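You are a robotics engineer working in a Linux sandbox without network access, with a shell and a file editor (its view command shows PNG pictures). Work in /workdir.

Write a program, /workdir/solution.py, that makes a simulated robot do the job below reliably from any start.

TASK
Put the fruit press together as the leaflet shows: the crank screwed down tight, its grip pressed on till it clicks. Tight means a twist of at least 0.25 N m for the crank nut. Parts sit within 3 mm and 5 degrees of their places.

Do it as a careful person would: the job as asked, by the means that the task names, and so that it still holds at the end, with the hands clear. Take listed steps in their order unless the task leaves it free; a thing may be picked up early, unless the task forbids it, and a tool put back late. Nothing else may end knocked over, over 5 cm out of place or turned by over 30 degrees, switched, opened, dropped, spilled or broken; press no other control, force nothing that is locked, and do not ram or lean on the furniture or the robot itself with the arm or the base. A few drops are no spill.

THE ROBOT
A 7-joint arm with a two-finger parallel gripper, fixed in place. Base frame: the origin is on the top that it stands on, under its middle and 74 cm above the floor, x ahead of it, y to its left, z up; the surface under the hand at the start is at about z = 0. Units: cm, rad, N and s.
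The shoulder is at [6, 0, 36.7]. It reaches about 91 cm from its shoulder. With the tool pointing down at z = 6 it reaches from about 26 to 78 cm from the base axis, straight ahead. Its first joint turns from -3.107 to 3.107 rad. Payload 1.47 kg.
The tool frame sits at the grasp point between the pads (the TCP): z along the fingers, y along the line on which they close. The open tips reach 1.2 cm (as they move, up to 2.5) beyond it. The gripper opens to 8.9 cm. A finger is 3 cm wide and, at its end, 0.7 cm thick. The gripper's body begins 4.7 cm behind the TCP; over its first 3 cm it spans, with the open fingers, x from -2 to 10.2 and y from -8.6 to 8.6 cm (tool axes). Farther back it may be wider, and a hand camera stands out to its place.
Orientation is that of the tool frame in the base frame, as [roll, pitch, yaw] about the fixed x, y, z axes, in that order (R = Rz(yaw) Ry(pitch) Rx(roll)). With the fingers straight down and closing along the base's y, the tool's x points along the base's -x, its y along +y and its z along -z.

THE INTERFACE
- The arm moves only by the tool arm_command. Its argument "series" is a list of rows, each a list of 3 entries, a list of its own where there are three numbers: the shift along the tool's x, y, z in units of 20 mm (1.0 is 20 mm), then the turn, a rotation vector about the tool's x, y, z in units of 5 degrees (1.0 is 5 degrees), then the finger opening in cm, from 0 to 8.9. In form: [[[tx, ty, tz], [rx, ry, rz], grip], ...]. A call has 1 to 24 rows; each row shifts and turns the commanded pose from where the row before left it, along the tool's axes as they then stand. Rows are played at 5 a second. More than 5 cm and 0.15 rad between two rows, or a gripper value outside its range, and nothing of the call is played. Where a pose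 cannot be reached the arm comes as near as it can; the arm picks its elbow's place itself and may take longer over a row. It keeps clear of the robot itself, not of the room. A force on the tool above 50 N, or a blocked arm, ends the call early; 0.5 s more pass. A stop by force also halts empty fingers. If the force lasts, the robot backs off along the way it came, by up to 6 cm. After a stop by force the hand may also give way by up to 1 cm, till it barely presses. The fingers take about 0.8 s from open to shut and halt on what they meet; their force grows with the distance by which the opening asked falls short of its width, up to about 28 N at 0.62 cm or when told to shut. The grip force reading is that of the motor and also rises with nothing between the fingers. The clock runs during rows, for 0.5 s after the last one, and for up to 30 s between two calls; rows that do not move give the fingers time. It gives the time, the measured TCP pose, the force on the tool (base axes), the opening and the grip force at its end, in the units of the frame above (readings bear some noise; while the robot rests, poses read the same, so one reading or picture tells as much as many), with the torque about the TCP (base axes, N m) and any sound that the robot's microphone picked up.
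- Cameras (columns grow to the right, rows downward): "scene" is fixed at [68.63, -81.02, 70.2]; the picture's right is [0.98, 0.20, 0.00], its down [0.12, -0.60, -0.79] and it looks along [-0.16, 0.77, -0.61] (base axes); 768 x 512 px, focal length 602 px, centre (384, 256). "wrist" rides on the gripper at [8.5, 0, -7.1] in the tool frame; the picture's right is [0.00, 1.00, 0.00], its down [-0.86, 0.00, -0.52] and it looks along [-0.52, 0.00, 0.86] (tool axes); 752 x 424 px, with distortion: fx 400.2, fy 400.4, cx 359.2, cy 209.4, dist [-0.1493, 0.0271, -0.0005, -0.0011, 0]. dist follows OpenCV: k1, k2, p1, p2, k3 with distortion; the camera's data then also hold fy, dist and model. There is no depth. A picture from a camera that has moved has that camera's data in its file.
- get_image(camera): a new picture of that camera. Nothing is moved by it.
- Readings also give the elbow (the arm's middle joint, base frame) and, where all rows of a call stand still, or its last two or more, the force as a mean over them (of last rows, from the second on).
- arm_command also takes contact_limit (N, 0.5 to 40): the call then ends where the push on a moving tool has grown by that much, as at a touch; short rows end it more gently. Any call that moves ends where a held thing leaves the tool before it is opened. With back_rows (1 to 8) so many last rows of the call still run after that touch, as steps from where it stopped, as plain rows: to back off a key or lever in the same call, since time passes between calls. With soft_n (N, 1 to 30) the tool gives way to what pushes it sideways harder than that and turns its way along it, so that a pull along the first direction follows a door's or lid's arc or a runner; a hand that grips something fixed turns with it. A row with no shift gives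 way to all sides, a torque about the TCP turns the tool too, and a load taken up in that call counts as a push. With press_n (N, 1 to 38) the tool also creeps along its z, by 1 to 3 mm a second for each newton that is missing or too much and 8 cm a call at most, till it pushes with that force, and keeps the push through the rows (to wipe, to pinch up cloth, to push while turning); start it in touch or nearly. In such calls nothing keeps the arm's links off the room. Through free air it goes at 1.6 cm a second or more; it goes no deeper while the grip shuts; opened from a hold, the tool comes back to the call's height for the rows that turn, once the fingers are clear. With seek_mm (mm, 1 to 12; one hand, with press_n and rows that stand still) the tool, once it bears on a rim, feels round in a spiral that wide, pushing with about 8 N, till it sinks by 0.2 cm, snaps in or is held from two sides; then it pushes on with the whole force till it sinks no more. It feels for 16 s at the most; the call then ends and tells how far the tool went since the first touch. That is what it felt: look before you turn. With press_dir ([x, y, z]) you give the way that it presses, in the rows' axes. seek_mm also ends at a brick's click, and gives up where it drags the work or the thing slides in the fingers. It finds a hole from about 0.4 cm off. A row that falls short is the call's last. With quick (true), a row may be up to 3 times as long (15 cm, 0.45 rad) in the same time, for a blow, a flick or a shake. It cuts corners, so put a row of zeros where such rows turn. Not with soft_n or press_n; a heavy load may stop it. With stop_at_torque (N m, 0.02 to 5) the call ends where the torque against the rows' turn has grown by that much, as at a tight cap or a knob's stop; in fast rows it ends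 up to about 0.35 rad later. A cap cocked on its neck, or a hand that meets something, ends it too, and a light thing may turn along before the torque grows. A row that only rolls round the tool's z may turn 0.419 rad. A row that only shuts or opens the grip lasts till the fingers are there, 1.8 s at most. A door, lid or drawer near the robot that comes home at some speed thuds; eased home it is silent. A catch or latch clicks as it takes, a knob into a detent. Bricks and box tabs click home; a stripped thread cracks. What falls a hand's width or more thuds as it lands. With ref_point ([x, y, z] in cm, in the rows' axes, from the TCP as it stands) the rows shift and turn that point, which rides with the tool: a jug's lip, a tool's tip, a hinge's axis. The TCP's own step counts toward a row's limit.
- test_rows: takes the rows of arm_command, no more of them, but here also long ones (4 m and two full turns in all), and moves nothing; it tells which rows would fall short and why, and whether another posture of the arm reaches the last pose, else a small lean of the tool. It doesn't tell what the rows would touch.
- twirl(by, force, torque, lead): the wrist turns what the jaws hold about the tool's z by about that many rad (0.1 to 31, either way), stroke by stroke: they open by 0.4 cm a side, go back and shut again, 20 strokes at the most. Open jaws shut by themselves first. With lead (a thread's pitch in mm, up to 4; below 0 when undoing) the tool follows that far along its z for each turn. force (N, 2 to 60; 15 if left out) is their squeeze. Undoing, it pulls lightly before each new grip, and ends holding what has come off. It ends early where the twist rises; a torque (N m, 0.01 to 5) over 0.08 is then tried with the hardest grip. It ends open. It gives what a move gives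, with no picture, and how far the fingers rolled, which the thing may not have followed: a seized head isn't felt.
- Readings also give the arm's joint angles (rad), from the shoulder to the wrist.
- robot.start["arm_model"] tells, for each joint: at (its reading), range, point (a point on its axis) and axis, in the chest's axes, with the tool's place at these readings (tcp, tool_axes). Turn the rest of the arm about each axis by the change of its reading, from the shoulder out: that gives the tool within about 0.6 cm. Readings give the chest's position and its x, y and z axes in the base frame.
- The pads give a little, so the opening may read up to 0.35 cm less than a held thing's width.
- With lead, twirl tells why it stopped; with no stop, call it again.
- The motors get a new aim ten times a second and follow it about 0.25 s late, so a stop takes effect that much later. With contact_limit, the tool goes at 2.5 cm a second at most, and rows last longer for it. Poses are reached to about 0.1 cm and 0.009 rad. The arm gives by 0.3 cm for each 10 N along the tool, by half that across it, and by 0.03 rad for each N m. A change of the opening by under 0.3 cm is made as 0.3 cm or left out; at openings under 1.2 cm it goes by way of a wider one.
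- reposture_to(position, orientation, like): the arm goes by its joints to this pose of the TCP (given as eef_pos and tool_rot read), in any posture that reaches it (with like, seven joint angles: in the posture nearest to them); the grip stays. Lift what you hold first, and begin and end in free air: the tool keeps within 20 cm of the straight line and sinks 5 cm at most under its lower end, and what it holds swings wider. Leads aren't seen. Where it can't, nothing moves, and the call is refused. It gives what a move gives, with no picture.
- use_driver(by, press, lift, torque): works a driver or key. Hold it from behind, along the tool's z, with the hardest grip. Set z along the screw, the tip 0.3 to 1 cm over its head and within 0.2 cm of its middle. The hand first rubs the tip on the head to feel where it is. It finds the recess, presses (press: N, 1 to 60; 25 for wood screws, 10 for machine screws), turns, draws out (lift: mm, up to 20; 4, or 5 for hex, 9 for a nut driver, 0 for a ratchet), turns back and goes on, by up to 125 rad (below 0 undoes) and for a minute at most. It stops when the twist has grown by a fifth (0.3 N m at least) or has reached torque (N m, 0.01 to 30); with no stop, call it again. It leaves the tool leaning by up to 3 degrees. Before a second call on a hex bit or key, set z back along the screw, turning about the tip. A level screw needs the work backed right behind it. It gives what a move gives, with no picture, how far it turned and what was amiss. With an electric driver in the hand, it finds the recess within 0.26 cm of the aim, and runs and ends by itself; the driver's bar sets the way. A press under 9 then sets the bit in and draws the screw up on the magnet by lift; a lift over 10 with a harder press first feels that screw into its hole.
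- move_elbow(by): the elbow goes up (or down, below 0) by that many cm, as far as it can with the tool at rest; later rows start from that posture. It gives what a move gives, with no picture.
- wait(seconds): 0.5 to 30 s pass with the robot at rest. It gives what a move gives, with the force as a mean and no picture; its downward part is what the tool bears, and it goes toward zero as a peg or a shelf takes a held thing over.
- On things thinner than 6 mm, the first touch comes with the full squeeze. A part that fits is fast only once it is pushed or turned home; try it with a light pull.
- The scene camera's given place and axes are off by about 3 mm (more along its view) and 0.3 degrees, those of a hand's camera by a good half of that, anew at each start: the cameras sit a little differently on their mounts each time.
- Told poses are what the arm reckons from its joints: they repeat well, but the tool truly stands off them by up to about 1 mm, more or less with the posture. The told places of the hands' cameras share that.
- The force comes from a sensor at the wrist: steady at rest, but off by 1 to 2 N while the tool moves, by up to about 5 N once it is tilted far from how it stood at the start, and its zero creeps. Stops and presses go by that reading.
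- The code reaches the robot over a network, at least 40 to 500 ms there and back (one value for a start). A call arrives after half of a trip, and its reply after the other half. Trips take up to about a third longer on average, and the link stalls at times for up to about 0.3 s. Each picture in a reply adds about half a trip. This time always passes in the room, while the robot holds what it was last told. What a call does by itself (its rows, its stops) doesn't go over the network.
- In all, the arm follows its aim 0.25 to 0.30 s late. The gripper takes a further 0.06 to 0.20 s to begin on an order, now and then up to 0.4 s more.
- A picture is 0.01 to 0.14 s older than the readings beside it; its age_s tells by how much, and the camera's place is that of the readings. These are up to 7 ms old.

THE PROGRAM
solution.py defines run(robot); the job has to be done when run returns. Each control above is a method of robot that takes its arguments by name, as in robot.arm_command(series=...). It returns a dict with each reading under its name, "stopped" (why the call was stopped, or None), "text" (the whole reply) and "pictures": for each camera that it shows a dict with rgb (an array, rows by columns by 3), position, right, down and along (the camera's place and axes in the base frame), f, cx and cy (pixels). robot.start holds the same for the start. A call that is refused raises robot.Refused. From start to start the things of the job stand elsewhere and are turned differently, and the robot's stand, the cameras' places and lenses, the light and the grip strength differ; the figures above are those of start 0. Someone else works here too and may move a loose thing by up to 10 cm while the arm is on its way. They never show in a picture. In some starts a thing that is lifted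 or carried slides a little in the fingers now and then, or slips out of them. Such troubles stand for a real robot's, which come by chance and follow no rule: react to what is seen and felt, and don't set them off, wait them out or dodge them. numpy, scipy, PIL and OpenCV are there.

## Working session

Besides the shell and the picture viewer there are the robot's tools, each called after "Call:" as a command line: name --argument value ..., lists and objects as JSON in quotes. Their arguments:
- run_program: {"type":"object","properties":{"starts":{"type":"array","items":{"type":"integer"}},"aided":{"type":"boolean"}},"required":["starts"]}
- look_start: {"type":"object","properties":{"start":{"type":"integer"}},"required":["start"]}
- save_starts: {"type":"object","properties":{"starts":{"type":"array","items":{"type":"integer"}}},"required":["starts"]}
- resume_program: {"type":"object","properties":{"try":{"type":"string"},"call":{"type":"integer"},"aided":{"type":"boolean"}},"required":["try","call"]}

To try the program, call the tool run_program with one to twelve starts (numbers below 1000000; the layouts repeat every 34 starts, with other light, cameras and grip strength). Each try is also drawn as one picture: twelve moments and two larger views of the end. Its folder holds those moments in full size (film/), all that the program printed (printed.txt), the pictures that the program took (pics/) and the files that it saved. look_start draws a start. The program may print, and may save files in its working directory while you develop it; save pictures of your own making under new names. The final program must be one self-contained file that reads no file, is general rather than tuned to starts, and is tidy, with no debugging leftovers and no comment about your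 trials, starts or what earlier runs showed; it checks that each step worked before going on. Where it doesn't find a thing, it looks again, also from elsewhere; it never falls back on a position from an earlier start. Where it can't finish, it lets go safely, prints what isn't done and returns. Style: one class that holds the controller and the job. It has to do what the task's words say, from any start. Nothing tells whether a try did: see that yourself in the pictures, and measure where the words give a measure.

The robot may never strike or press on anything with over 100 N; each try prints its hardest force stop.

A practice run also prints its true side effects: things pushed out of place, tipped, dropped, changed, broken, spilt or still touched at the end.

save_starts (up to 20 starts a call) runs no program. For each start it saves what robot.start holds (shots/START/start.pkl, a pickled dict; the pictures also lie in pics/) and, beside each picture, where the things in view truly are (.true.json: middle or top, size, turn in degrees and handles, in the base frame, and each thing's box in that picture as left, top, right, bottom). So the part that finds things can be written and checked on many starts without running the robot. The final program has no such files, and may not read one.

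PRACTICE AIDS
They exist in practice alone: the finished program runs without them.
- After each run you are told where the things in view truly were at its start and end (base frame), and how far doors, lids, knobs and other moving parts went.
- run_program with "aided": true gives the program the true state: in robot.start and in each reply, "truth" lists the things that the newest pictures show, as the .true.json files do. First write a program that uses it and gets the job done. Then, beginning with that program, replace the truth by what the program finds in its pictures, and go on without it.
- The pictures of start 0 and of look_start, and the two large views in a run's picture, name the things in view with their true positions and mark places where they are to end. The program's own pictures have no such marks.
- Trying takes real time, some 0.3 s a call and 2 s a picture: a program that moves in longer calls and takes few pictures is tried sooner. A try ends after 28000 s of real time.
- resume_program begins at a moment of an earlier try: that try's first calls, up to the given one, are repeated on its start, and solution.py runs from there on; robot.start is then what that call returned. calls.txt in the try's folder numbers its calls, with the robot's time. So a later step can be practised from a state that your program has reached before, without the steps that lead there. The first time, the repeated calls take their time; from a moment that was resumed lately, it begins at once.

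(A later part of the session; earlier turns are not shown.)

```bash
cd /workdir && cat src/62_looking.py src/63_finding.py src/64_planning.py
```

```text
    # Looking

    def snap(self, camera="wrist"):
        reply = self.robot.get_image(camera=camera)
        self.listen(reply)
        return self.develop(camera, reply["pictures"][camera])

    def develop(self, camera, picture):
        view = make_view(picture)
        view.tool = view.frame @ inverse(self.mount) if camera == "wrist" else self.tool
        view.camera, view.told = camera, view.frame
        view.hand = (finger_solids(max(self.width - 0.4, 0)), view.tool)
        return self.update(view)

    def update(self, view):
        """Brings a view in line with what is known about its camera and about the room."""
        view.frame = view.told @ self.corrections[view.camera]
        view.white, view.maps = self.whites.get(view.camera, view.white), {}
        view.screens = [view.hand, (STAND_SOLIDS, np.eye(4))]
        view.screens += [] if self.board is None else [(PAN_SOLIDS, self.pan), (BOARD.solids[1:], self.board)]
        view.screens += [] if self.leaflet is None else [(LEAFLET_SOLIDS, self.leaflet)]
        return view

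    def viewpoints(self, target, distance):
        """Tool poses from which the hand's camera sees a point, its lines of sight, and how unhandy each is."""
        azimuth, elevation, roll = (grid(np.arange(0, 360, 30), (84, 70, 58, 45, 32), np.arange(-135, 181, 45)) * DEG).T
        along = heading(azimuth) * np.cos(elevation)[:, None] - Z * np.sin(elevation)[:, None]
        down = heading(azimuth) * np.sin(elevation)[:, None] + Z * np.cos(elevation)[:, None]
        rots = np.stack([np.cross(down, along), down, along], 2) @ spin(roll, 2) @ spin(-0.08, 0)
        tools = pose(target - distance * along, rots) @ inverse(self.mount)
        rays = target - along[:, None] * np.linspace(3, distance, 16)[:, None]
        blocked = distances(rays, self.room[1:]).min(1) < 0.5
        costs = (unhandiness(tools) + 0.15 * norm(tools[:, :3, 0] - self.tool[:3, 0])
                 + 1.5 * np.maximum(50 * DEG - elevation, 0) + 4 * blocked)
        keep = clearance(self.cloud(), tools, self.airspace()) > AIR
        return tools[keep], along[keep], costs[keep]

    def look(self, target, distance, count=1, earlier=()):
        """Pictures of a point from sides that differ from each other and from those of earlier pictures."""
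        views = []
        options = [self.viewpoints(target, distance + farther) for farther in (0, 7, 15)]
        tools, along, costs = (np.concatenate(column) for column in zip(*options))
        costs += 0.06 * (norm((tools @ self.mount)[:, :3, 3] - target) - distance)
        for _ in range(count):
            sights = [unit(target - view.frame[:3, 3]) for view in [*earlier, *views]]
            alike = sum(2.5 * np.exp(-(norm(along - sight) / 0.6) ** 2) for sight in sights)
            for k in np.argsort(costs + alike)[:150]:
                costs[k] = np.inf
                if self.go(tools[k]):
                    views.append(self.snap())
                    break
        return views

    def on_board(self, x, y, z=0.0):
        return apply(self.board, np.array([[x, y, z]], float))[0]

    def on_press(self, height):
        return self.pan[:3, 3] + height * Z

    def furnish(self):
        self.room = TABLE + STAND + placed(BOARD_BULK + SURROUNDINGS, self.board) + placed(PAN_BULK, self.pan)
        if self.leaflet is None:
            self.room += placed([block((-60, 60), (18, 40), (0, 27))], self.board)
        else:
            self.room += placed(LEAFLET_BULK, self.leaflet)

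    def find_workplace(self):
        """Finds the board, the pan and the leaflet, and measures how the cameras really sit."""
        views = [self.develop(camera, picture) for camera, picture in self.robot.start["pictures"].items()]
        self.shift((max(44 - self.tool[2, 3], 0)) * Z)
        pan, first = find_pan(views), self.joints
        for turn in (0.6, -0.6, 1.2, -1.2):
            joints = first + turn * np.eye(7)[0]
            if pan is None and self.travel(joints, tool_pose(joints)):
                views = [self.snap("scene"), self.snap()]
                pan = find_pan(views)
        if pan is None:
            return False
        for _ in range(3):
            views += self.look(pan, 48, 1, views) + [self.snap("scene")]
            self.board, found = find_board(pan, views)
            self.pan = self.board
            if found > 0.7:
                break
        else:
            return False
        self.furnish()
        return self.measure_pan(views) and self.measure_leaflet(views)

    def measure_pan(self, views):
        close = self.look(self.on_board(0, 0, 7), 26, 5)
        for view in close:
            view.screens = [view.hand]
        fits = [(view.told, *fit_pan(self.board, view)) for view in close]
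        fits = [(camera, pan) for camera, pan, found in fits if found > 0.75]
        if len(fits) < 3:
            return False
        self.board, self.corrections["wrist"] = calibrate(self.board, *np.swapaxes(fits, 0, 1))
        self.pan = self.board
        spots = apply(self.board, grid(spaced(-41, 41, 1), spaced(-12, 17, 1), [BOARD_TOP]))
        spots = spots[norm(spots - self.board[:3, 3]) > 13]
        for camera in self.corrections:
            self.whites[camera] = board_colour(spots, [view for view in views + close if view.camera == camera])
        self.furnish()
        return True

    def measure_leaflet(self, views):
        views = [self.update(view) for view in views]
        for attempt in range(4):
            leaflet, found = find_leaflet(self.board, views)
            if attempt and found > 0.7:
                self.leaflet = leaflet
                self.furnish()
                break
            views += self.look(apply(leaflet, np.array([[0, 4, 10]]))[0], 45, 1, views[-attempt:] if attempt else [])
        return True

    # Keeping track of the parts

    def missing(self, kind):
        return PARTS[kind].count - sum(thing.kind == kind for thing in self.loose + self.built + [self.held] if thing)

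    def remeasure(self, thing, views, windows=(6, 4, 3, 2, 2, 1.5), hold=stiffness(0.5, 0.15)):
        """Fits a known thing to new pictures. Gives its frame and, per picture, how much is in sight and found."""
        part = PARTS[thing.kind]
        screens = screens_of(other for other in self.loose + self.built if other is not thing)
        prior = (thing.frame, about(hold, middle(thing) - thing.frame[:3, 3]))
        frame = fit(part.shape, thing.frame, views, part.colour, windows, prior, screens)
        return frame, support(part.shape, frame, views, part.colour, screens).T

    def doubtful(self, kind):
        """The loose things of a kind that have never been seen well, the worst first."""
        return sorted((thing for thing in self.loose if thing.kind == kind and not thing.sure), key=lambda thing: thing.quality)

    def take_stock(self, centre, radius, views):
        """Measures the loose things near a point anew, gives up those that are gone and looks for missing ones."""
        for thing in [thing for thing in self.loose if norm(middle(thing) - centre) < radius]:
            frame, (share, found) = self.remeasure(thing, views)
            if share.sum() > 0.8:
                thing.frame, thing.quality = frame, share @ found / (share.sum() + 0.1)
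                thing.sure |= thing.quality > SURE
                if thing.quality < 0.55:
                    self.give_up(thing)
        low, high = np.append(centre[:2] - radius, 0.2), np.append(centre[:2] + radius, min(centre[2] + 15, 28))
        for kind in PARTS:
            wanted = self.missing(kind) + len(self.doubtful(kind))
            if wanted > 0:
                self.loose += detect(kind, views, low, high, self.room + swollen(STAND, 1.0), self.loose + self.built,
                                     wanted, self.random)
                for thing in self.doubtful(kind)[:max(-self.missing(kind), 0)]:
                    self.forget(thing)

    def forget(self, thing):
        self.loose = [other for other in self.loose if other is not thing]
        self.built = [other for other in self.built if other is not thing]

    def give_up(self, thing):
        """Forgets a thing that isn't where it was. If it had been seen well, the search for it will begin there."""
        self.forget(thing)
        if thing.sure:
            self.last_seen[thing.kind] = middle(thing)

    def inspect(self, centre, radius, distance, count):
        views = self.look(centre, distance, count)
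        if len(views) > 1:
            self.take_stock(centre, radius, views)

    def survey(self):
        self.inspect(self.on_board(28, 2, 2), 27, 38, 3)
        self.inspect(self.on_board(-26, 4, 2), 29, 38, 4)
        self.unseen = {kind: self.missing(kind) for kind in PARTS}
        return True

    def search(self, kind):
        """Looks over the table, from where a kind of part was last seen outward, till one more turns up."""
        start = self.last_seen.get(kind, self.on_board(-28 if kind in ("stave", "washer", "grip") else 28, 4, 2))
        centres = apply(self.board, grid(np.arange(-54, 55, 18), (-26, -8, 10, 28), [2]))
        centres = centres[(distances(centres + 6 * Z, self.room[1:]) > 0) & (norm((centres - SHOULDER)[:, :2]) < 88)]
        for centre in [start, *centres[np.argsort(norm(centres - start))]]:
            known = list(self.loose)
            self.inspect(centre, 17, 31, 3)
            finds = [thing for thing in self.loose if thing.kind == kind and not among(thing, known)]
            for thing in finds:
                if thing.quality < 0.75:
                    self.inspect(middle(thing), 9, 24, 3)
            if any(among(thing, self.loose) for thing in finds) or not (self.missing(kind) or self.doubtful(kind)):
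                break
        self.unseen[kind] = self.missing(kind)

    # Keeping track of the press, which stands loose on the board

    def press_shape(self):
        return joined([(PAN, PAN.solids, np.eye(4))]
                      + [(PARTS[thing.kind].shape, PARTS[thing.kind].screens, inverse(self.pan) @ thing.frame)
                         for thing in self.built])

    def fit_press(self, model, frame, views, hold):
        """Fits the press to pictures. Gives its frame, how much of it is in sight and the share of that found."""
        for view in views:
            view.screens = [view.hand] + screens_of(self.loose)
            view.screens += [(PARTS[self.held.kind].screens, view.tool @ self.held.in_hand)] if self.held else []
        frame = fit(model, frame, views, None, (10, 8, 6, 4, 3, 2, 2), (frame, hold))
        share, found = support(model, frame, views, slack=2.5).T
        return frame, share.sum(), share @ found / (share.sum() + 1e-6)

    def press_offset(self, view):
        """By how much the press stands off its known place as the hand sees it now; None if it isn't there."""
        frame, share, found = self.fit_press(self.press_shape(), self.pan, [view], stiffness(0.15, 0.002))
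        offset = frame[:3, 3] - self.pan[:3, 3]
        if share > 0.15 and (found < 0.35 or norm(offset) > 0.5):
            return None
        return offset * (share > 0.08 and found > 0.5)

    def find_press(self):
        """Measures anew where the press stands."""
        views, model = self.look(self.on_press(8), 34, 3), self.press_shape()
        frames = nudged(self.pan, grid(spaced(-11, 11, 0.6), spaced(-11, 11, 0.6), [0], [0], [0], spaced(-0.3, 0.3, 0.1)))
        frames = [self.pan, *frames[np.argsort(-edge_merit(model, frames, views, None, 0.4))[:4]]]
        hold = stiffness(np.array([1, 1, 0.001]), np.array([1e-4, 1e-4, 0.1]))
        frame, _, found = max((self.fit_press(model, frame, views, hold) for frame in frames), key=lambda result: result[2])
        if found > 0.45:
            for thing in self.built + [thing for thing in self.loose if norm((middle(thing) - self.pan[:3, 3])[:2]) < 9]:
                thing.frame = frame @ inverse(self.pan) @ thing.frame
            self.pan = frame
            self.furnish()

    # Planning

    def rate(self, frames, grasps, widths, obstacles):
        """All grasps on a part at all frames: the tool's poses, the openings to come and go with, and the costs,
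        which are infinite where the hand has no room."""
        tools = frames[:, None] @ grasps
        costs, openings = unhandiness(tools), np.zeros(tools.shape[:2])
        costs[norm(tools[..., :3, 3] - HAND_LENGTH * tools[..., :3, 2] - SHOULDER) > 78] = np.inf
        for width in np.unique(widths):
            left = np.nonzero((widths == width) & np.isfinite(costs))
            for gap, penalty in ((0, None), (2.2, 0.0), (1.4, 0.3), (0.8, 1.0)):
                if not len(left[0]):
                    break
                room = np.minimum(clearance(finger_balls(width + gap), tools[left], obstacles, 1.0),
                                  clearance(body_balls(width + gap), tools[left], obstacles, 1.5) - 0.2)
                fits = tuple(index[room > 0.04] for index in left)
                if gap:
                    openings[fits] = width + gap
                    costs[fits] += penalty + 0.5 * ramp(room[room > 0.04], 0.3, 0)
                left = tuple(index[room <= 0.04] for index in left) if gap else fits
        return tools, openings, np.where(openings > 0, costs, np.inf)

    def plan_visit(self, part, frame, tool, opening, obstacles, picking):
        """How to get to a grasp and away again: the empty hand moves along its fingers, the full one straight up
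        or down. Gives the posture to begin in and the poses on the way, or None."""
        empty = rough_hand_balls(opening)
        full = np.vstack([empty, balls(apply(inverse(tool) @ frame, part.skin), 0.2)])
        back = tool @ pose(-STAND_OFF * Z)
        over, above = shifted(back, self.headroom(back, empty) * Z), shifted(tool, self.headroom(tool, full) * Z)
        way = np.concatenate([np.linspace(a, b, 6)[1:] for a, b in ((tool, back), (back, over))])
        if clearance(hand_balls(opening), way, obstacles, 1.0).min() < 0.04:
            return None
        if clearance(body_balls(opening), np.linspace(tool, above, 10), obstacles, 1.0).min() < 0.1:
            return None
        joints, costs = self.choose_postures(tool, empty, obstacles, ARM_MARGIN)
        for _ in range(3):
            if not len(joints):
                break
            legs = [follow(joints[0], above), follow(joints[0], back)]
            legs.append(None if legs[1] is None else follow(legs[1][-1], over))
            if (all(leg is not None for leg in legs)
                    and arm_clearance(np.concatenate(legs), empty, obstacles).min() > ARM_MARGIN
                    and arm_clearance(np.array([legs[0][-1], legs[2][-1]]), full, self.airspace()).min() > 1.0):
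                return Record(frame=frame, tool=tool, opening=opening, back=back, cost=costs[0],
                              start=over if picking else above, joints=legs[2 if picking else 0][-1])
            unlike = norm(joints - joints[0]) > 0.7
            joints, costs = joints[unlike], costs[unlike]
        return None

    def best_visit(self, part, frames, rated, obstacles, picking):
        """The cheapest way to use one grasp at any of the frames, or None."""
        tools, openings, costs = rated
        best = None
        for k in np.argsort(costs)[:12]:
            if not np.isfinite(costs[k]) or (best is not None and costs[k] > best.rating + 0.3):
                break
            visit = self.plan_visit(part, frames[k], tools[k], openings[k], obstacles, picking)
            if visit is not None:
                visit.rating, visit.cost = costs[k], costs[k] + 0.5 * visit.cost
                best = visit if best is None or visit.cost < best.cost else best
        return best

    def grasp_cost(self, thing, frame):
        """The cost of the best of the plain grasps on a thing, were it at a frame."""
        part = PARTS[thing.kind]
        plain = part.costs < 0.8
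        frames = frame @ part.likenesses[::1 + len(part.likenesses) // 16]
        return (part.costs[plain] + self.rate(frames, part.grasps[plain], part.widths[plain], self.obstacles(thing))[2]).min()

    def plan_transfer(self, thing, goals):
        """The cheapest grasp that takes a thing from where it is to one of the goals, or None.
        The more often the thing was tried, the more the choice is left to chance."""
        part, obstacles = PARTS[thing.kind], self.obstacles(thing)
        frames = thing.frame @ part.likenesses
        picks = self.rate(frames, part.grasps, part.widths, obstacles)
        index = np.flatnonzero(np.isfinite(picks[2]).any(0))
        if not len(index) or not len(goals):
            return None
        picks, puts = [column[:, index] for column in picks], self.rate(goals, part.grasps[index], part.widths[index], obstacles)
        costs = part.costs[index] + self.random.uniform(0, min(thing.tries, 3), len(index))
        ratings, best = costs + picks[2].min(0) + puts[2].min(0), None
        for k in np.argsort(ratings)[:25]:
            if not np.isfinite(ratings[k]) or (best is not None and ratings[k] > best.rating + 0.5):
                break
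            pick = self.best_visit(part, frames, [column[:, k] for column in picks], obstacles, True)
            put = pick and self.best_visit(part, goals, [column[:, k] for column in puts], obstacles, False)
            if put and (best is None or costs[k] + pick.cost + put.cost < best.cost):
                best = Record(thing=thing, pick=pick, put=put, grasp=index[k], rating=ratings[k],
                              cost=costs[k] + pick.cost + put.cost)
        return best

    def plan_touch(self, thing, points, shift, tilts):
        """How to set the shut fingers down on a thing, at one of the points, and move them on by a shift."""
        choices = grid(range(len(points)), np.arange(0, 2 * np.pi, np.pi / 8), tilts)
        tools = np.array([frame for k, angle, tilt in choices
                          for frame, _, _ in pinch(points[int(k)], PAD_CORNER if tilt else PAD_TIP, -Z, heading(angle), tilt, 0, 0)])
        costs = unhandiness(tools) + np.repeat(choices @ [0.15, 0, 0.02], 2)
        hand, rough, obstacles = hand_balls(0), rough_hand_balls(0), self.obstacles(thing)
        order = np.argsort(costs)[:600]
        order = order[clearance(hand, shifted(tools[order], 0.4 * Z), obstacles + bulk_of([thing]), 1.0) > 0.15]
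        for tool in tools[order[:60]]:
            ends = [tool, shifted(tool, shift)]
            start, finish = (shifted(end, self.headroom(end, rough) * Z) for end in ends)
            way = np.concatenate([np.linspace(a, b, 12) for a, b in ((start, tool), ends, (ends[1], finish))])
            if clearance(hand, way, obstacles, 1.0).min() < 0.15:
                continue
            for joints in self.choose_postures(tool, rough, obstacles, ARM_MARGIN)[0][:1]:
                legs = [follow(joints, goal) for goal in (start, ends[1], finish)]
                if all(leg is not None for leg in legs) and arm_clearance(np.concatenate(legs), rough, obstacles).min() > ARM_MARGIN:
                    return Record(tool=tool, start=start, joints=legs[0][-1], shift=shift)
        return None

    def plan_slide(self, thing):
        """How to slide a thing to where the fingers have room around it, or None."""
        part, obstacles = PARTS[thing.kind], self.obstacles(thing)
        points = apply(thing.frame, np.vstack([part.skin, part.core]))
        allowed = np.minimum(distances(points, obstacles), 0) - 0.12
        shifts, costs = [], []
        for way in heading(np.arange(16) * np.pi / 8) @ self.board[:3, :3].T:
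            lengths = np.arange(0.5, 18.1, 0.5)
            stuck = (distances(points + lengths[:, None, None] * way, obstacles) < allowed).any(1)
            for length in (length for length in (1, 2, 3.5, 6, 9, 13, 18) if not stuck[lengths <= length].any()):
                moved = points + length * way
                lowest = moved[moved[:, 2] < moved[:, 2].min() + 0.3]
                footing = np.mean(distances(lowest, self.room) < 0.6)
                room = np.minimum(distances(moved[moved[:, 2] > moved[:, 2].mean()] + 0.6 * Z, obstacles), 1.0).min()
                shifts.append(length * way)
                costs.append(min(self.grasp_cost(thing, shifted(thing.frame, 0.7 * length * way)), 5) / 2
                             + min(self.grasp_cost(thing, shifted(thing.frame, length * way)), 8)
                             + 0.12 * length + 2 * (1 - footing) - room + thing.tries * (0.6 / length + self.random.uniform(0, 0.3)))
        plans = (self.plan_touch(thing, top_points(thing)[:8], shifts[k], (0, 20, 40, 55)) for k in np.argsort(costs)[:6])
        return next((plan for plan in plans if plan), None)

    def free_spots(self, thing, count=3):
        """Level places with room around them, at a handy distance from the arm."""
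        spots = grid(np.arange(-54, 54.1, 2), np.arange(-22, 20.1, 2), [0])
        edge = np.maximum(np.abs(spots[:, 0]) - BOARD_BOX[0][1], np.abs(spots[:, 1] - np.mean(BOARD_BOX[1])) - 16)
        spots[:, 2] = np.where(edge < 0, BOARD_TOP, 0)
        spots = apply(self.board, spots)
        size = PARTS[thing.kind].reach
        others = [o for o in self.obstacles(thing) if o.frame[2, 3] + (np.abs(o.frame[2, :3]) @ o.size) > BOARD_TOP + 0.3
                  or o.size.max() < 20]
        room = distances(spots * [1, 1, 0] + 2 * Z, others, 20.0) - size
        costs = (np.abs(norm((spots - SHOULDER)[:, :2]) - 42) / 10) ** 2 + 0.4 * np.maximum(9 - room, 0) + 0.3 * (edge > 0)
        costs[(np.abs(edge) < size + 1.5) | (room < 1.5)] = np.inf
        out = []
        for _ in range(count):
            if np.isfinite(costs.min()):
                out.append(spots[costs.argmin()])
                costs[norm(spots - out[-1]) < 8] = np.inf
        return np.array(out).reshape(-1, 3)

    def resting_places(self, thing):
        """Where a thing can be put for a new grasp, the best first: frames, and how deep it sinks in there."""
        part = PARTS[thing.kind]
        if thing.kind == "stave":
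            first_half_open = sum(other.kind == "stave" for other in self.built) < 4
            goals = stave_seats(np.concatenate([self.board @ RACK_SLOTS, self.pan @ PAN_SLOTS[:4 if first_half_open else 8]]))
            others = bulk_of(other for other in self.loose + self.built if other is not thing)
            yield goals[clearance(balls(np.vstack([part.skin, part.core]), 0), goals, others) > 0.3], TENON
        spots = pose(self.free_spots(thing))
        for stance in part.stances:
            yield (spots[:, None] @ around(16) @ stance).reshape(-1, 4, 4), 0.0
```

```bash
cd /workdir && cat src/66_handling.py src/70_job.py
```

```text
    # Taking and putting

    def creep(self, goal, limit=4.0, step=0.2):
        """Goes to a pose in short steps and stops at a touch. Tells how far from the pose the tool is left."""
        return 0.0 if self.line(goal, step, contact_limit=limit) else norm(goal[:3, 3] - self.tool[:3, 3])

    def withdraw(self):
        self.line(self.aim @ pose(-STAND_OFF * Z), 1.0, contact_limit=12)

    def sight(self, thing):
        """By how much a thing lies off its known place as the hand sees it now; None if it isn't there."""
        view, before = self.snap(), middle(thing)
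        axes = swing(Z, unit(before - view.frame[:3, 3]))
        frame, (share, found) = self.remeasure(thing, [view], (12, 8, 6, 4, 3, 2, 2), stiffness(np.array([0.4, 0.4, 0.05]), 0.03, axes))
        if share[0] < 0.2:
            return np.zeros(3)
        offset = middle(new_thing(thing.kind, frame)) - before
        return offset if found[0] > 0.45 and norm(offset) < 0.7 else None

    def close_on(self, tool, width):
        """Feels its way to a grasp and shuts the fingers. Tells whether they hold something of that width."""
        if self.creep(tool @ pose(-0.8 * Z), 6.0, 0.45) > 0 or all(self.creep(tool, step=0.16) > 0.35 for _ in range(2)):
            return False
        if self.stopped:
            self.shift(0.15 * Z)
        self.fingers(width - 0.9)
        return -0.55 < self.width - width < 0.3

    def take(self, plan):
        """Grasps a thing as planned and lifts it. Tells whether it is in the fingers."""
        thing, part, visit = plan.thing, PARTS[plan.thing.kind], plan.pick
        thing.frame = visit.frame
        self.get_clear()
        self.fingers(visit.opening)
        if not (self.travel(visit.joints, visit.start) and self.line(visit.back, 1.5, contact_limit=10)):
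            return False
        offset = self.sight(thing)
        if offset is None:
            return False
        if not self.close_on(shifted(visit.tool, offset), part.widths[plan.grasp]):
            self.fingers(visit.opening)
            self.withdraw()
            return False
        self.forget(thing)
        self.held = Record(kind=thing.kind, in_hand=inverse(part.grasps[plan.grasp]), width=self.width, quality=0.0)
        self.shift(3 * Z, 0.5, contact_limit=15)
        self.get_clear()
        return self.measure_held()

    def holding(self):
        if self.held is not None and self.width < self.opening + 0.25:
            self.lose_held()
        return self.held is not None

    def measure_held(self, view=None):
        """Measures how the held thing sits between the fingers; a later picture counts only if it shows a change.
        The colour counts little, as it changes with the background. Tells whether the thing is there and was found."""
        if not self.holding():
            return False
        held, part, view = self.held, PARTS[self.held.kind], view or self.snap()
        screens, centre = screens_of(self.built), pose(view.tool[:3, 3] + view.tool[:3, 2] * (tip_reach(self.width) - 1))
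        frame = known = view.tool @ held.in_hand

        def score(frame):
            return np.mean([support(part.shape, frame, [view], colour, screens)[0, 1] for colour in (None, None, part.colour)])

        best, margin = (score(known), known), 0.05 if held.quality else -0.05
        for spread in (1, 6):
            if spread > 1:
                steps = grid(spaced(-1.5, 1.5, 0.25), [0], spaced(-1, 2, 0.25), [0], spaced(-1.2, 1.2, 0.05), [0])
                frames = nudged(centre, (steps.reshape(-1, 2, 3) @ view.tool[:3, :3].T).reshape(-1, 6)) @ inverse(centre) @ known
                frame = frames[sum(edge_merit(part.shape, frames, [view], colour, 0.1) for colour in (None, part.colour)).argmax()]
            hold = stiffness(np.array([0.1 * spread, 0.05, 0.1 * spread]), np.array([0.015, 0.04 * spread, 0.015]), view.tool[:3, :3])
            prior = (frame, about(hold, centre[:3, 3] - frame[:3, 3]))
            for colour in (part.colour, None):
                fitted = fit(part.shape, frame, [view], colour, (10, 8, 6, 4, 3, 2, 2, 1.5), prior, screens)
                if score(fitted) > best[0] + margin:
                    best, margin = (score(fitted), fitted), 0.03
            if best[0] > 0.78:
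                break
            margin = 0.08
        if best[0] > 0.5:
            held.quality, held.in_hand = best[0], inverse(view.tool) @ best[1]
        return best[0] > 0.5

    def plan_put(self, goals):
        """How to bring the held thing to one of the goals, if need be with hardly any room; or None."""
        for squeeze in (0, 0.15):
            obstacles = swollen(self.obstacles(), -squeeze)
            rated = self.rate(goals, inverse(self.held.in_hand)[None], np.array([self.held.width + 0.15]), obstacles)
            visit = self.best_visit(PARTS[self.held.kind], goals, [column[:, 0] for column in rated], obstacles, False)
            if visit:
                return visit
        return None

    def hold_at(self, frame):
        """The tool pose that brings the held thing to a frame."""
        return frame @ inverse(self.held.in_hand)

    def check_over(self, goal):
        """Looks at the held thing and at the goal under it. Gives the goal as the hand sees it, or None."""
        view = self.snap()
        if not self.measure_held(view):
            return None
        offset = self.press_offset(view) if norm((goal - self.pan)[:2, 3]) < 8 else np.zeros(3)
        if offset is None:
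            self.find_press()
            return None
        return shifted(goal, offset * [1, 1, 0])

    def bring_over(self, goals, height):
        """Carries the held thing to a height over the handiest of the goals. Gives that visit, or None."""
        for _ in range(3):
            visit = self.holding() and self.plan_put(goals)
            if not visit or not self.travel(visit.joints, visit.start) or self.check_over(visit.frame) is None:
                return None
            if norm(difference(self.hold_at(visit.frame), visit.tool) * [1, 1, 1, 8, 8, 8]) < 0.8:
                hover = self.hold_at(shifted(visit.frame, height * Z))
                if not (self.line(shifted(hover, 2 * Z), 1.5) and self.line(hover, 0.5, contact_limit=6)):
                    return None
                visit.seat = self.check_over(visit.frame)
                return None if visit.seat is None else visit
        return None

    def let_go(self, opening):
        """Opens the fingers and takes the hand back. The thing is noted as loose, where it is thought to stand."""
        thing = new_thing(self.held.kind, self.tool @ self.held.in_hand)
        self.held = None
        self.loose.append(thing)
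        self.fingers(opening)
        self.withdraw()
        return thing

    def set_down(self, goals, mouth):
        """Sets the held thing down at one of the goals, to be taken again later."""
        visit = self.bring_over(goals, mouth + 0.8)
        if visit is None or (mouth and not self.insert(visit.seat, mouth)):
            return False
        if not mouth:
            self.sink(visit.seat, -0.6, 2.5, 0.08)
        return self.holding() and self.let_go(visit.opening) is not None

    def lay_down(self):
        """Lowers a thing that sits in the fingers in an unknown way till it touches a free spot, and lets go."""
        reach = 2 * PARTS[self.held.kind].reach
        tools = (pose(self.free_spots(self.held) + (20 + reach) * Z)[:, None] @ around(8) @ turned(np.pi, 0)).reshape(-1, 4, 4)
        for tool in tools[np.argsort(unhandiness(tools))]:
            if self.holding() and self.go(tool):
                if self.shift(-14 * Z):
                    self.creep(shifted(self.aim, -(4 + reach) * Z), 3.0, 0.25)
                self.lose_held()
                self.fingers(self.width + 2.5)
                self.withdraw()

    def put_aside(self):
        """Empties the hand."""
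        if self.holding() and self.get_clear() and self.measure_held():
            for places, mouth in self.resting_places(self.held):
                if len(places) and self.set_down(places, mouth) or not self.holding():
                    return
        if self.holding():
            self.lay_down()

    def height_over(self, frame):
        return (self.tool @ self.held.in_hand)[2, 3] - frame[2, 3]

    def sink(self, seat, height, limit, step):
        """Lowers the held thing straight down to a height over its seat, or till it is held back."""
        if self.holding():
            self.creep(shifted(self.aim, (height + seat[2, 3] - (self.aim @ self.held.in_hand)[2, 3]) * Z), limit, step)
        return self.holding()

    def give_way(self, force, moment):
        """Presses on a little, then shifts and turns the held thing the way its seat pushes it.
        Force and moment are the readings without that push."""
        in_hand, skin = self.held.in_hand, PARTS[self.held.kind].skin
        self.shift(-0.2 * Z)
        self.rest()
        frame = self.aim @ in_hand
        foot = pose(np.append(frame[:2, 3], apply(frame, skin)[:, 2].min()))
        push = self.force - force
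        twist = self.moment - moment - np.cross(foot[:3, 3] - self.tool[:3, 3], push) / 100
        step = np.concatenate([np.clip(0.04 * push, -0.15, 0.15) * [1, 1, 0] + 0.2 * Z, np.clip(0.08 * twist, -0.025, 0.025)])
        self.line(nudged(foot, step) @ inverse(foot) @ self.aim)

    def insert(self, seat, mouth, enough=0.15):
        """Lowers the held thing into its seat, which it meets at the mouth's height.
        Tells whether it got down to the height that is enough."""
        self.line(self.hold_at(shifted(seat, (mouth + 0.35) * Z)), 0.5)
        self.rest()
        force, moment, sought = self.force, self.moment, False
        self.sink(seat, max(mouth - 0.8, -0.3), 3.0, 0.1)
        for attempt in range(9):
            if not self.holding() or self.height_over(seat) < enough + 0.04 * attempt:
                return self.holding()
            depth = mouth - self.height_over(seat)
            if self.stopped and not sought and depth < min(0.15 + 0.25 * attempt, 0.9):
                self.rest(seek_mm=4, **self.downward(6))
                sought = True
            elif self.stopped and attempt:
                if depth < 0.4:
                    return False
                self.give_way(force, moment)
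            if self.holding() and self.height_over(seat) > 1.2 and mouth - self.height_over(seat) > 0.6:
                self.sink(seat, 0.8, 7.0, 0.4)
            if self.holding() and self.height_over(seat) > enough:
                self.sink(seat, max(self.height_over(seat) - 1.3, -0.35), 7.0 + attempt, 0.12)
        return False

    # Pushing with the fingertips

    def touch(self, plan):
        """Sets the shut fingers down as planned. Gives the force read just before, or None if they met nothing there."""
        self.get_clear()
        self.fingers(0)
        if self.travel(plan.joints, plan.start) and self.line(shifted(plan.tool, 2 * Z), 1.5, contact_limit=8):
            self.rest()
            free = self.force
            if 0 < self.creep(shifted(plan.tool, -0.8 * Z), 3.0, 0.12) < 2.0:
                return free
        return None

    def slide(self, thing):
        """Presses lightly on a thing and draws it into the open. Tells whether that could be tried."""
        part = PARTS[thing.kind]
        plan = overlap(part, thing.frame, self.room) < 0.1 and middle(thing)[2] < 8 and self.plan_slide(thing)
        if not plan:
            return False
        if self.touch(plan) is not None:
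            start = self.tool[:3, 3]
            self.rest(**self.downward(4))
            self.shift(plan.shift, 0.5, contact_limit=14, **self.downward(4))
            thing.frame = shifted(thing.frame, (self.tool[:3, 3] - start) * [1, 1, 0])
        self.shift(2 * Z, 1.0)
        return True

    def press_on(self, thing, point, most):
        """Presses straight down on a thing, harder and harder till it clicks, and gives way to the sides."""
        plan, quiet = self.plan_touch(thing, [point], np.zeros(3), (0, 15)), not self.clicked
        free = self.touch(plan) if plan else None
        if free is not None:
            for force in [*spaced(5, most, 3.5), most, most]:
                aside = np.clip(0.013 * (self.force - free), -0.08, 0.08) * [1, 1, 0]
                if not self.play([shifted(self.aim, aside)] * 7, **self.downward(force)) or (quiet and self.clicked):
                    break
            self.line(shifted(self.aim, 3 * Z), 0.6)

    # Putting the parts on

    def covered(self, thing):
        """Whether another loose thing lies on it."""
        rising = apply(thing.frame, PARTS[thing.kind].core) + np.arange(0.6, 3.1, 0.3)[:, None, None] * Z
        return distances(rising, bulk_of(other for other in self.loose if other is not thing)).min() < 0

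    def candidates(self, kind):
        """The loose things of a kind, those that are easiest to take first."""
        def effort(thing):
            standing = abs(thing.frame[2, 2]) > 0.9
            return (3 * self.covered(thing) - 2 * thing.quality - 0.2 * middle(thing)[2] + 1.5 * thing.tries
                    + (0 if standing else 0.5 * min(self.grasp_cost(thing, thing.frame), 5)))

        things = [thing for thing in self.loose if thing.kind == kind]
        return sorted(things, key=effort) if len(things) > 1 else things

    def choose(self, kind, wanted=None):
        """Takes a close look at the most promising part of a kind. Gives the things of that kind seen there."""
        things = self.candidates(kind)
        if self.missing(kind) > (self.unseen.get(kind, 0) if things and things[0].tries < 4 else 0):
            self.search(kind)
            things = self.candidates(kind)
        if not things:
            return []
        first = wanted or things[0]
        centre = middle(first)
        self.inspect(centre, 14 if first.tries else 12, 25, 2 if first.quality > 0.75 and not first.tries else 3)
        self.unseen[kind] = min(self.missing(kind), self.unseen.get(kind, 0))
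        sure = []
        for thing in self.candidates(kind):
            if norm(middle(thing) - centre) < (2 if wanted else 9):
                if thing.quality > 0.6 or thing.tries > 1:
                    sure.append(thing)
                else:
                    thing.tries += 1
        return [thing for thing in sure if not self.covered(thing)] or sure

    def blocker(self, kind, seat):
        """A loose thing that lies in a part's seat or over it, or None."""
        way = shifted(seat + np.zeros((24, 1, 1)), np.arange(24)[:, None] * 0.7 * Z)
        cloud = balls(np.vstack([PARTS[kind].skin, PARTS[kind].core]), 0)
        return next((thing for thing in self.loose if clearance(cloud, way, bulk_of([thing])).min() < 0.05), None)

    def move_away(self, thing):
        """Takes a thing to a place where it is easier to grasp. Tells whether that could be tried."""
        for places, mouth in self.resting_places(thing):
            plan = self.plan_transfer(thing, places)
            if plan:
                thing.tries += 1
                if self.take(plan):
                    self.set_down(places, mouth)
                return True
        return False

    def fetch(self, things, goals):
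        """Takes one of the things in a grasp that fits one of the goals. If there is none, it moves something so
        that a later try can."""
        graspable = [thing for thing in things if thing.tries % 3 < 2]
        for thing in graspable:
            plan = self.plan_transfer(thing, goals)
            if plan:
                thing.tries += 1
                return self.take(plan)
        if things and not any(self.move_away(thing) for thing in graspable):
            for thing in things:
                thing.tries += 1
            neighbours = [other for other in self.loose if 0 < norm(middle(other) - middle(things[0])) < 9]
            if not any(self.slide(thing) for thing in things):
                any(self.move_away(other) or self.slide(other) for other in neighbours)
        return False

    def sits(self, thing, seat):
        """Whether a thing lies as it does in its seat."""
        return (norm(middle(thing) - middle(new_thing(thing.kind, seat))) < 0.28
                and angle_between(thing.frame[:3, 2] * np.sign(thing.frame[2, 2] * seat[2, 2]), seat[:3, 2]) < 4.5 * DEG)

    def seen_in(self, thing, seat, views):
        """Whether the pictures show a thing in its seat. The thing keeps the frame that they show."""
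        thing.frame = seat
        frame, (share, found) = self.remeasure(thing, views, (8, 6, 4, 3, 2, 2, 1.5), stiffness(0.3, 0.05))
        thing.frame, thing.quality = frame, share @ found / (share.sum() + 1e-6)
        return share.sum() > 0.2 and thing.quality > 0.5 and self.sits(thing, seat)

    def accept(self, thing, seat):
        self.forget(thing)
        thing.frame = seat
        self.built.append(thing)
        return True

    def confirm(self, thing, seat):
        """Looks whether a thing that was let go is in its seat, and presses it down if it stands too high."""
        if self.seen_in(thing, seat, [self.snap()]):
            return self.accept(thing, seat)
        for _ in range(3):
            if self.seen_in(thing, seat, self.look(middle(thing), 25, 2)):
                return self.accept(thing, seat)
            offset = middle(thing) - middle(new_thing(thing.kind, seat))
            if thing.quality < 0.5 or norm(offset[:2]) > 0.4 or offset[2] < 0.15:
                break
            self.press_on(thing, max(top_points(thing), key=lambda point: point[2]), 10)
        return False

    def put_in(self, seats, mouth):
        """Puts the held part into its seat and lets go. Tells whether it is then seen there."""
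        for _ in range(3):
            visit = self.bring_over(self.pan @ seats, mouth + 0.8)
            if visit and (self.insert(visit.seat, mouth) or self.holding() and self.height_over(visit.seat) < mouth - 0.9):
                return self.confirm(self.let_go(visit.opening), visit.frame)
        return False

    def fit_part(self, kind, seats, mouth, put=None, tries=14):
        """Brings a part to its seat; the seats are the frames, in the pan's axes, at which it sits there."""
        for _ in range(tries):
            blocker = self.blocker(kind, self.pan @ seats[0])
            things = self.choose(blocker.kind, blocker) if blocker else self.choose(kind)
            if things and things[0].kind != kind:
                self.fetch(things, seats[:0])
            elif things and put is None and self.sits(things[0], self.pan @ seats[0]):
                return self.accept(things[0], self.pan @ seats[0])
            elif blocker or not self.blocker(kind, self.pan @ seats[0]):
                if self.fetch(things, self.pan @ seats) and (put or self.put_in)(seats, mouth):
                    return True
            self.put_aside()
        return False

    def fit_staves(self, slots):
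        """Stands a stave in each of the slots, first in those on the arm's side, which leave the hand least room."""
        for _ in range(4):
            seats = [stave_seats(slot[None]) for slot in sorted(slots, key=lambda slot: norm((self.pan @ slot)[:3, 3] - SHOULDER))]
            seats = [s for s in seats if not any(self.sits(thing, self.pan @ s[0]) for thing in self.built)]
            if not seats:
                return True
            if sum(self.fit_part("stave", s, TENON) for s in seats) == 0:
                return False
            self.review()
        return False

    def review(self):
        """Looks over the press and gives up parts that are no longer in their seats. Tells whether all are."""
        views, gone = self.look(self.on_press(12), 30, 3), []
        for thing in self.built:
            share, found = self.remeasure(thing, views, (4, 3, 2, 2), stiffness(0.08, 0.02))[1]
            gone += [thing] * bool(share.sum() > 0.8 and share @ found < 0.35 * share.sum())
        for thing in gone:
            self.give_up(thing)
        return not gone

    def part(self, kind):
        """The part of a kind that is on the press, or None."""
        return next((thing for thing in self.built if thing.kind == kind), None)

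    def fit_round_part(self, kind, height, mouth_height):
        return self.part(kind) or self.fit_part(kind, pose(height * Z) @ around(24), mouth_height - height)

    def fit_ring(self):
        """Puts the ring on the staves; any stave that comes out meanwhile is put back first."""
        for _ in range(4):
            if self.fit_staves(PAN_SLOTS) and self.fit_part("ring", pose(RING_SEAT * Z) @ around(8), TENON, tries=4):
                return True
            self.review()
        return False
```

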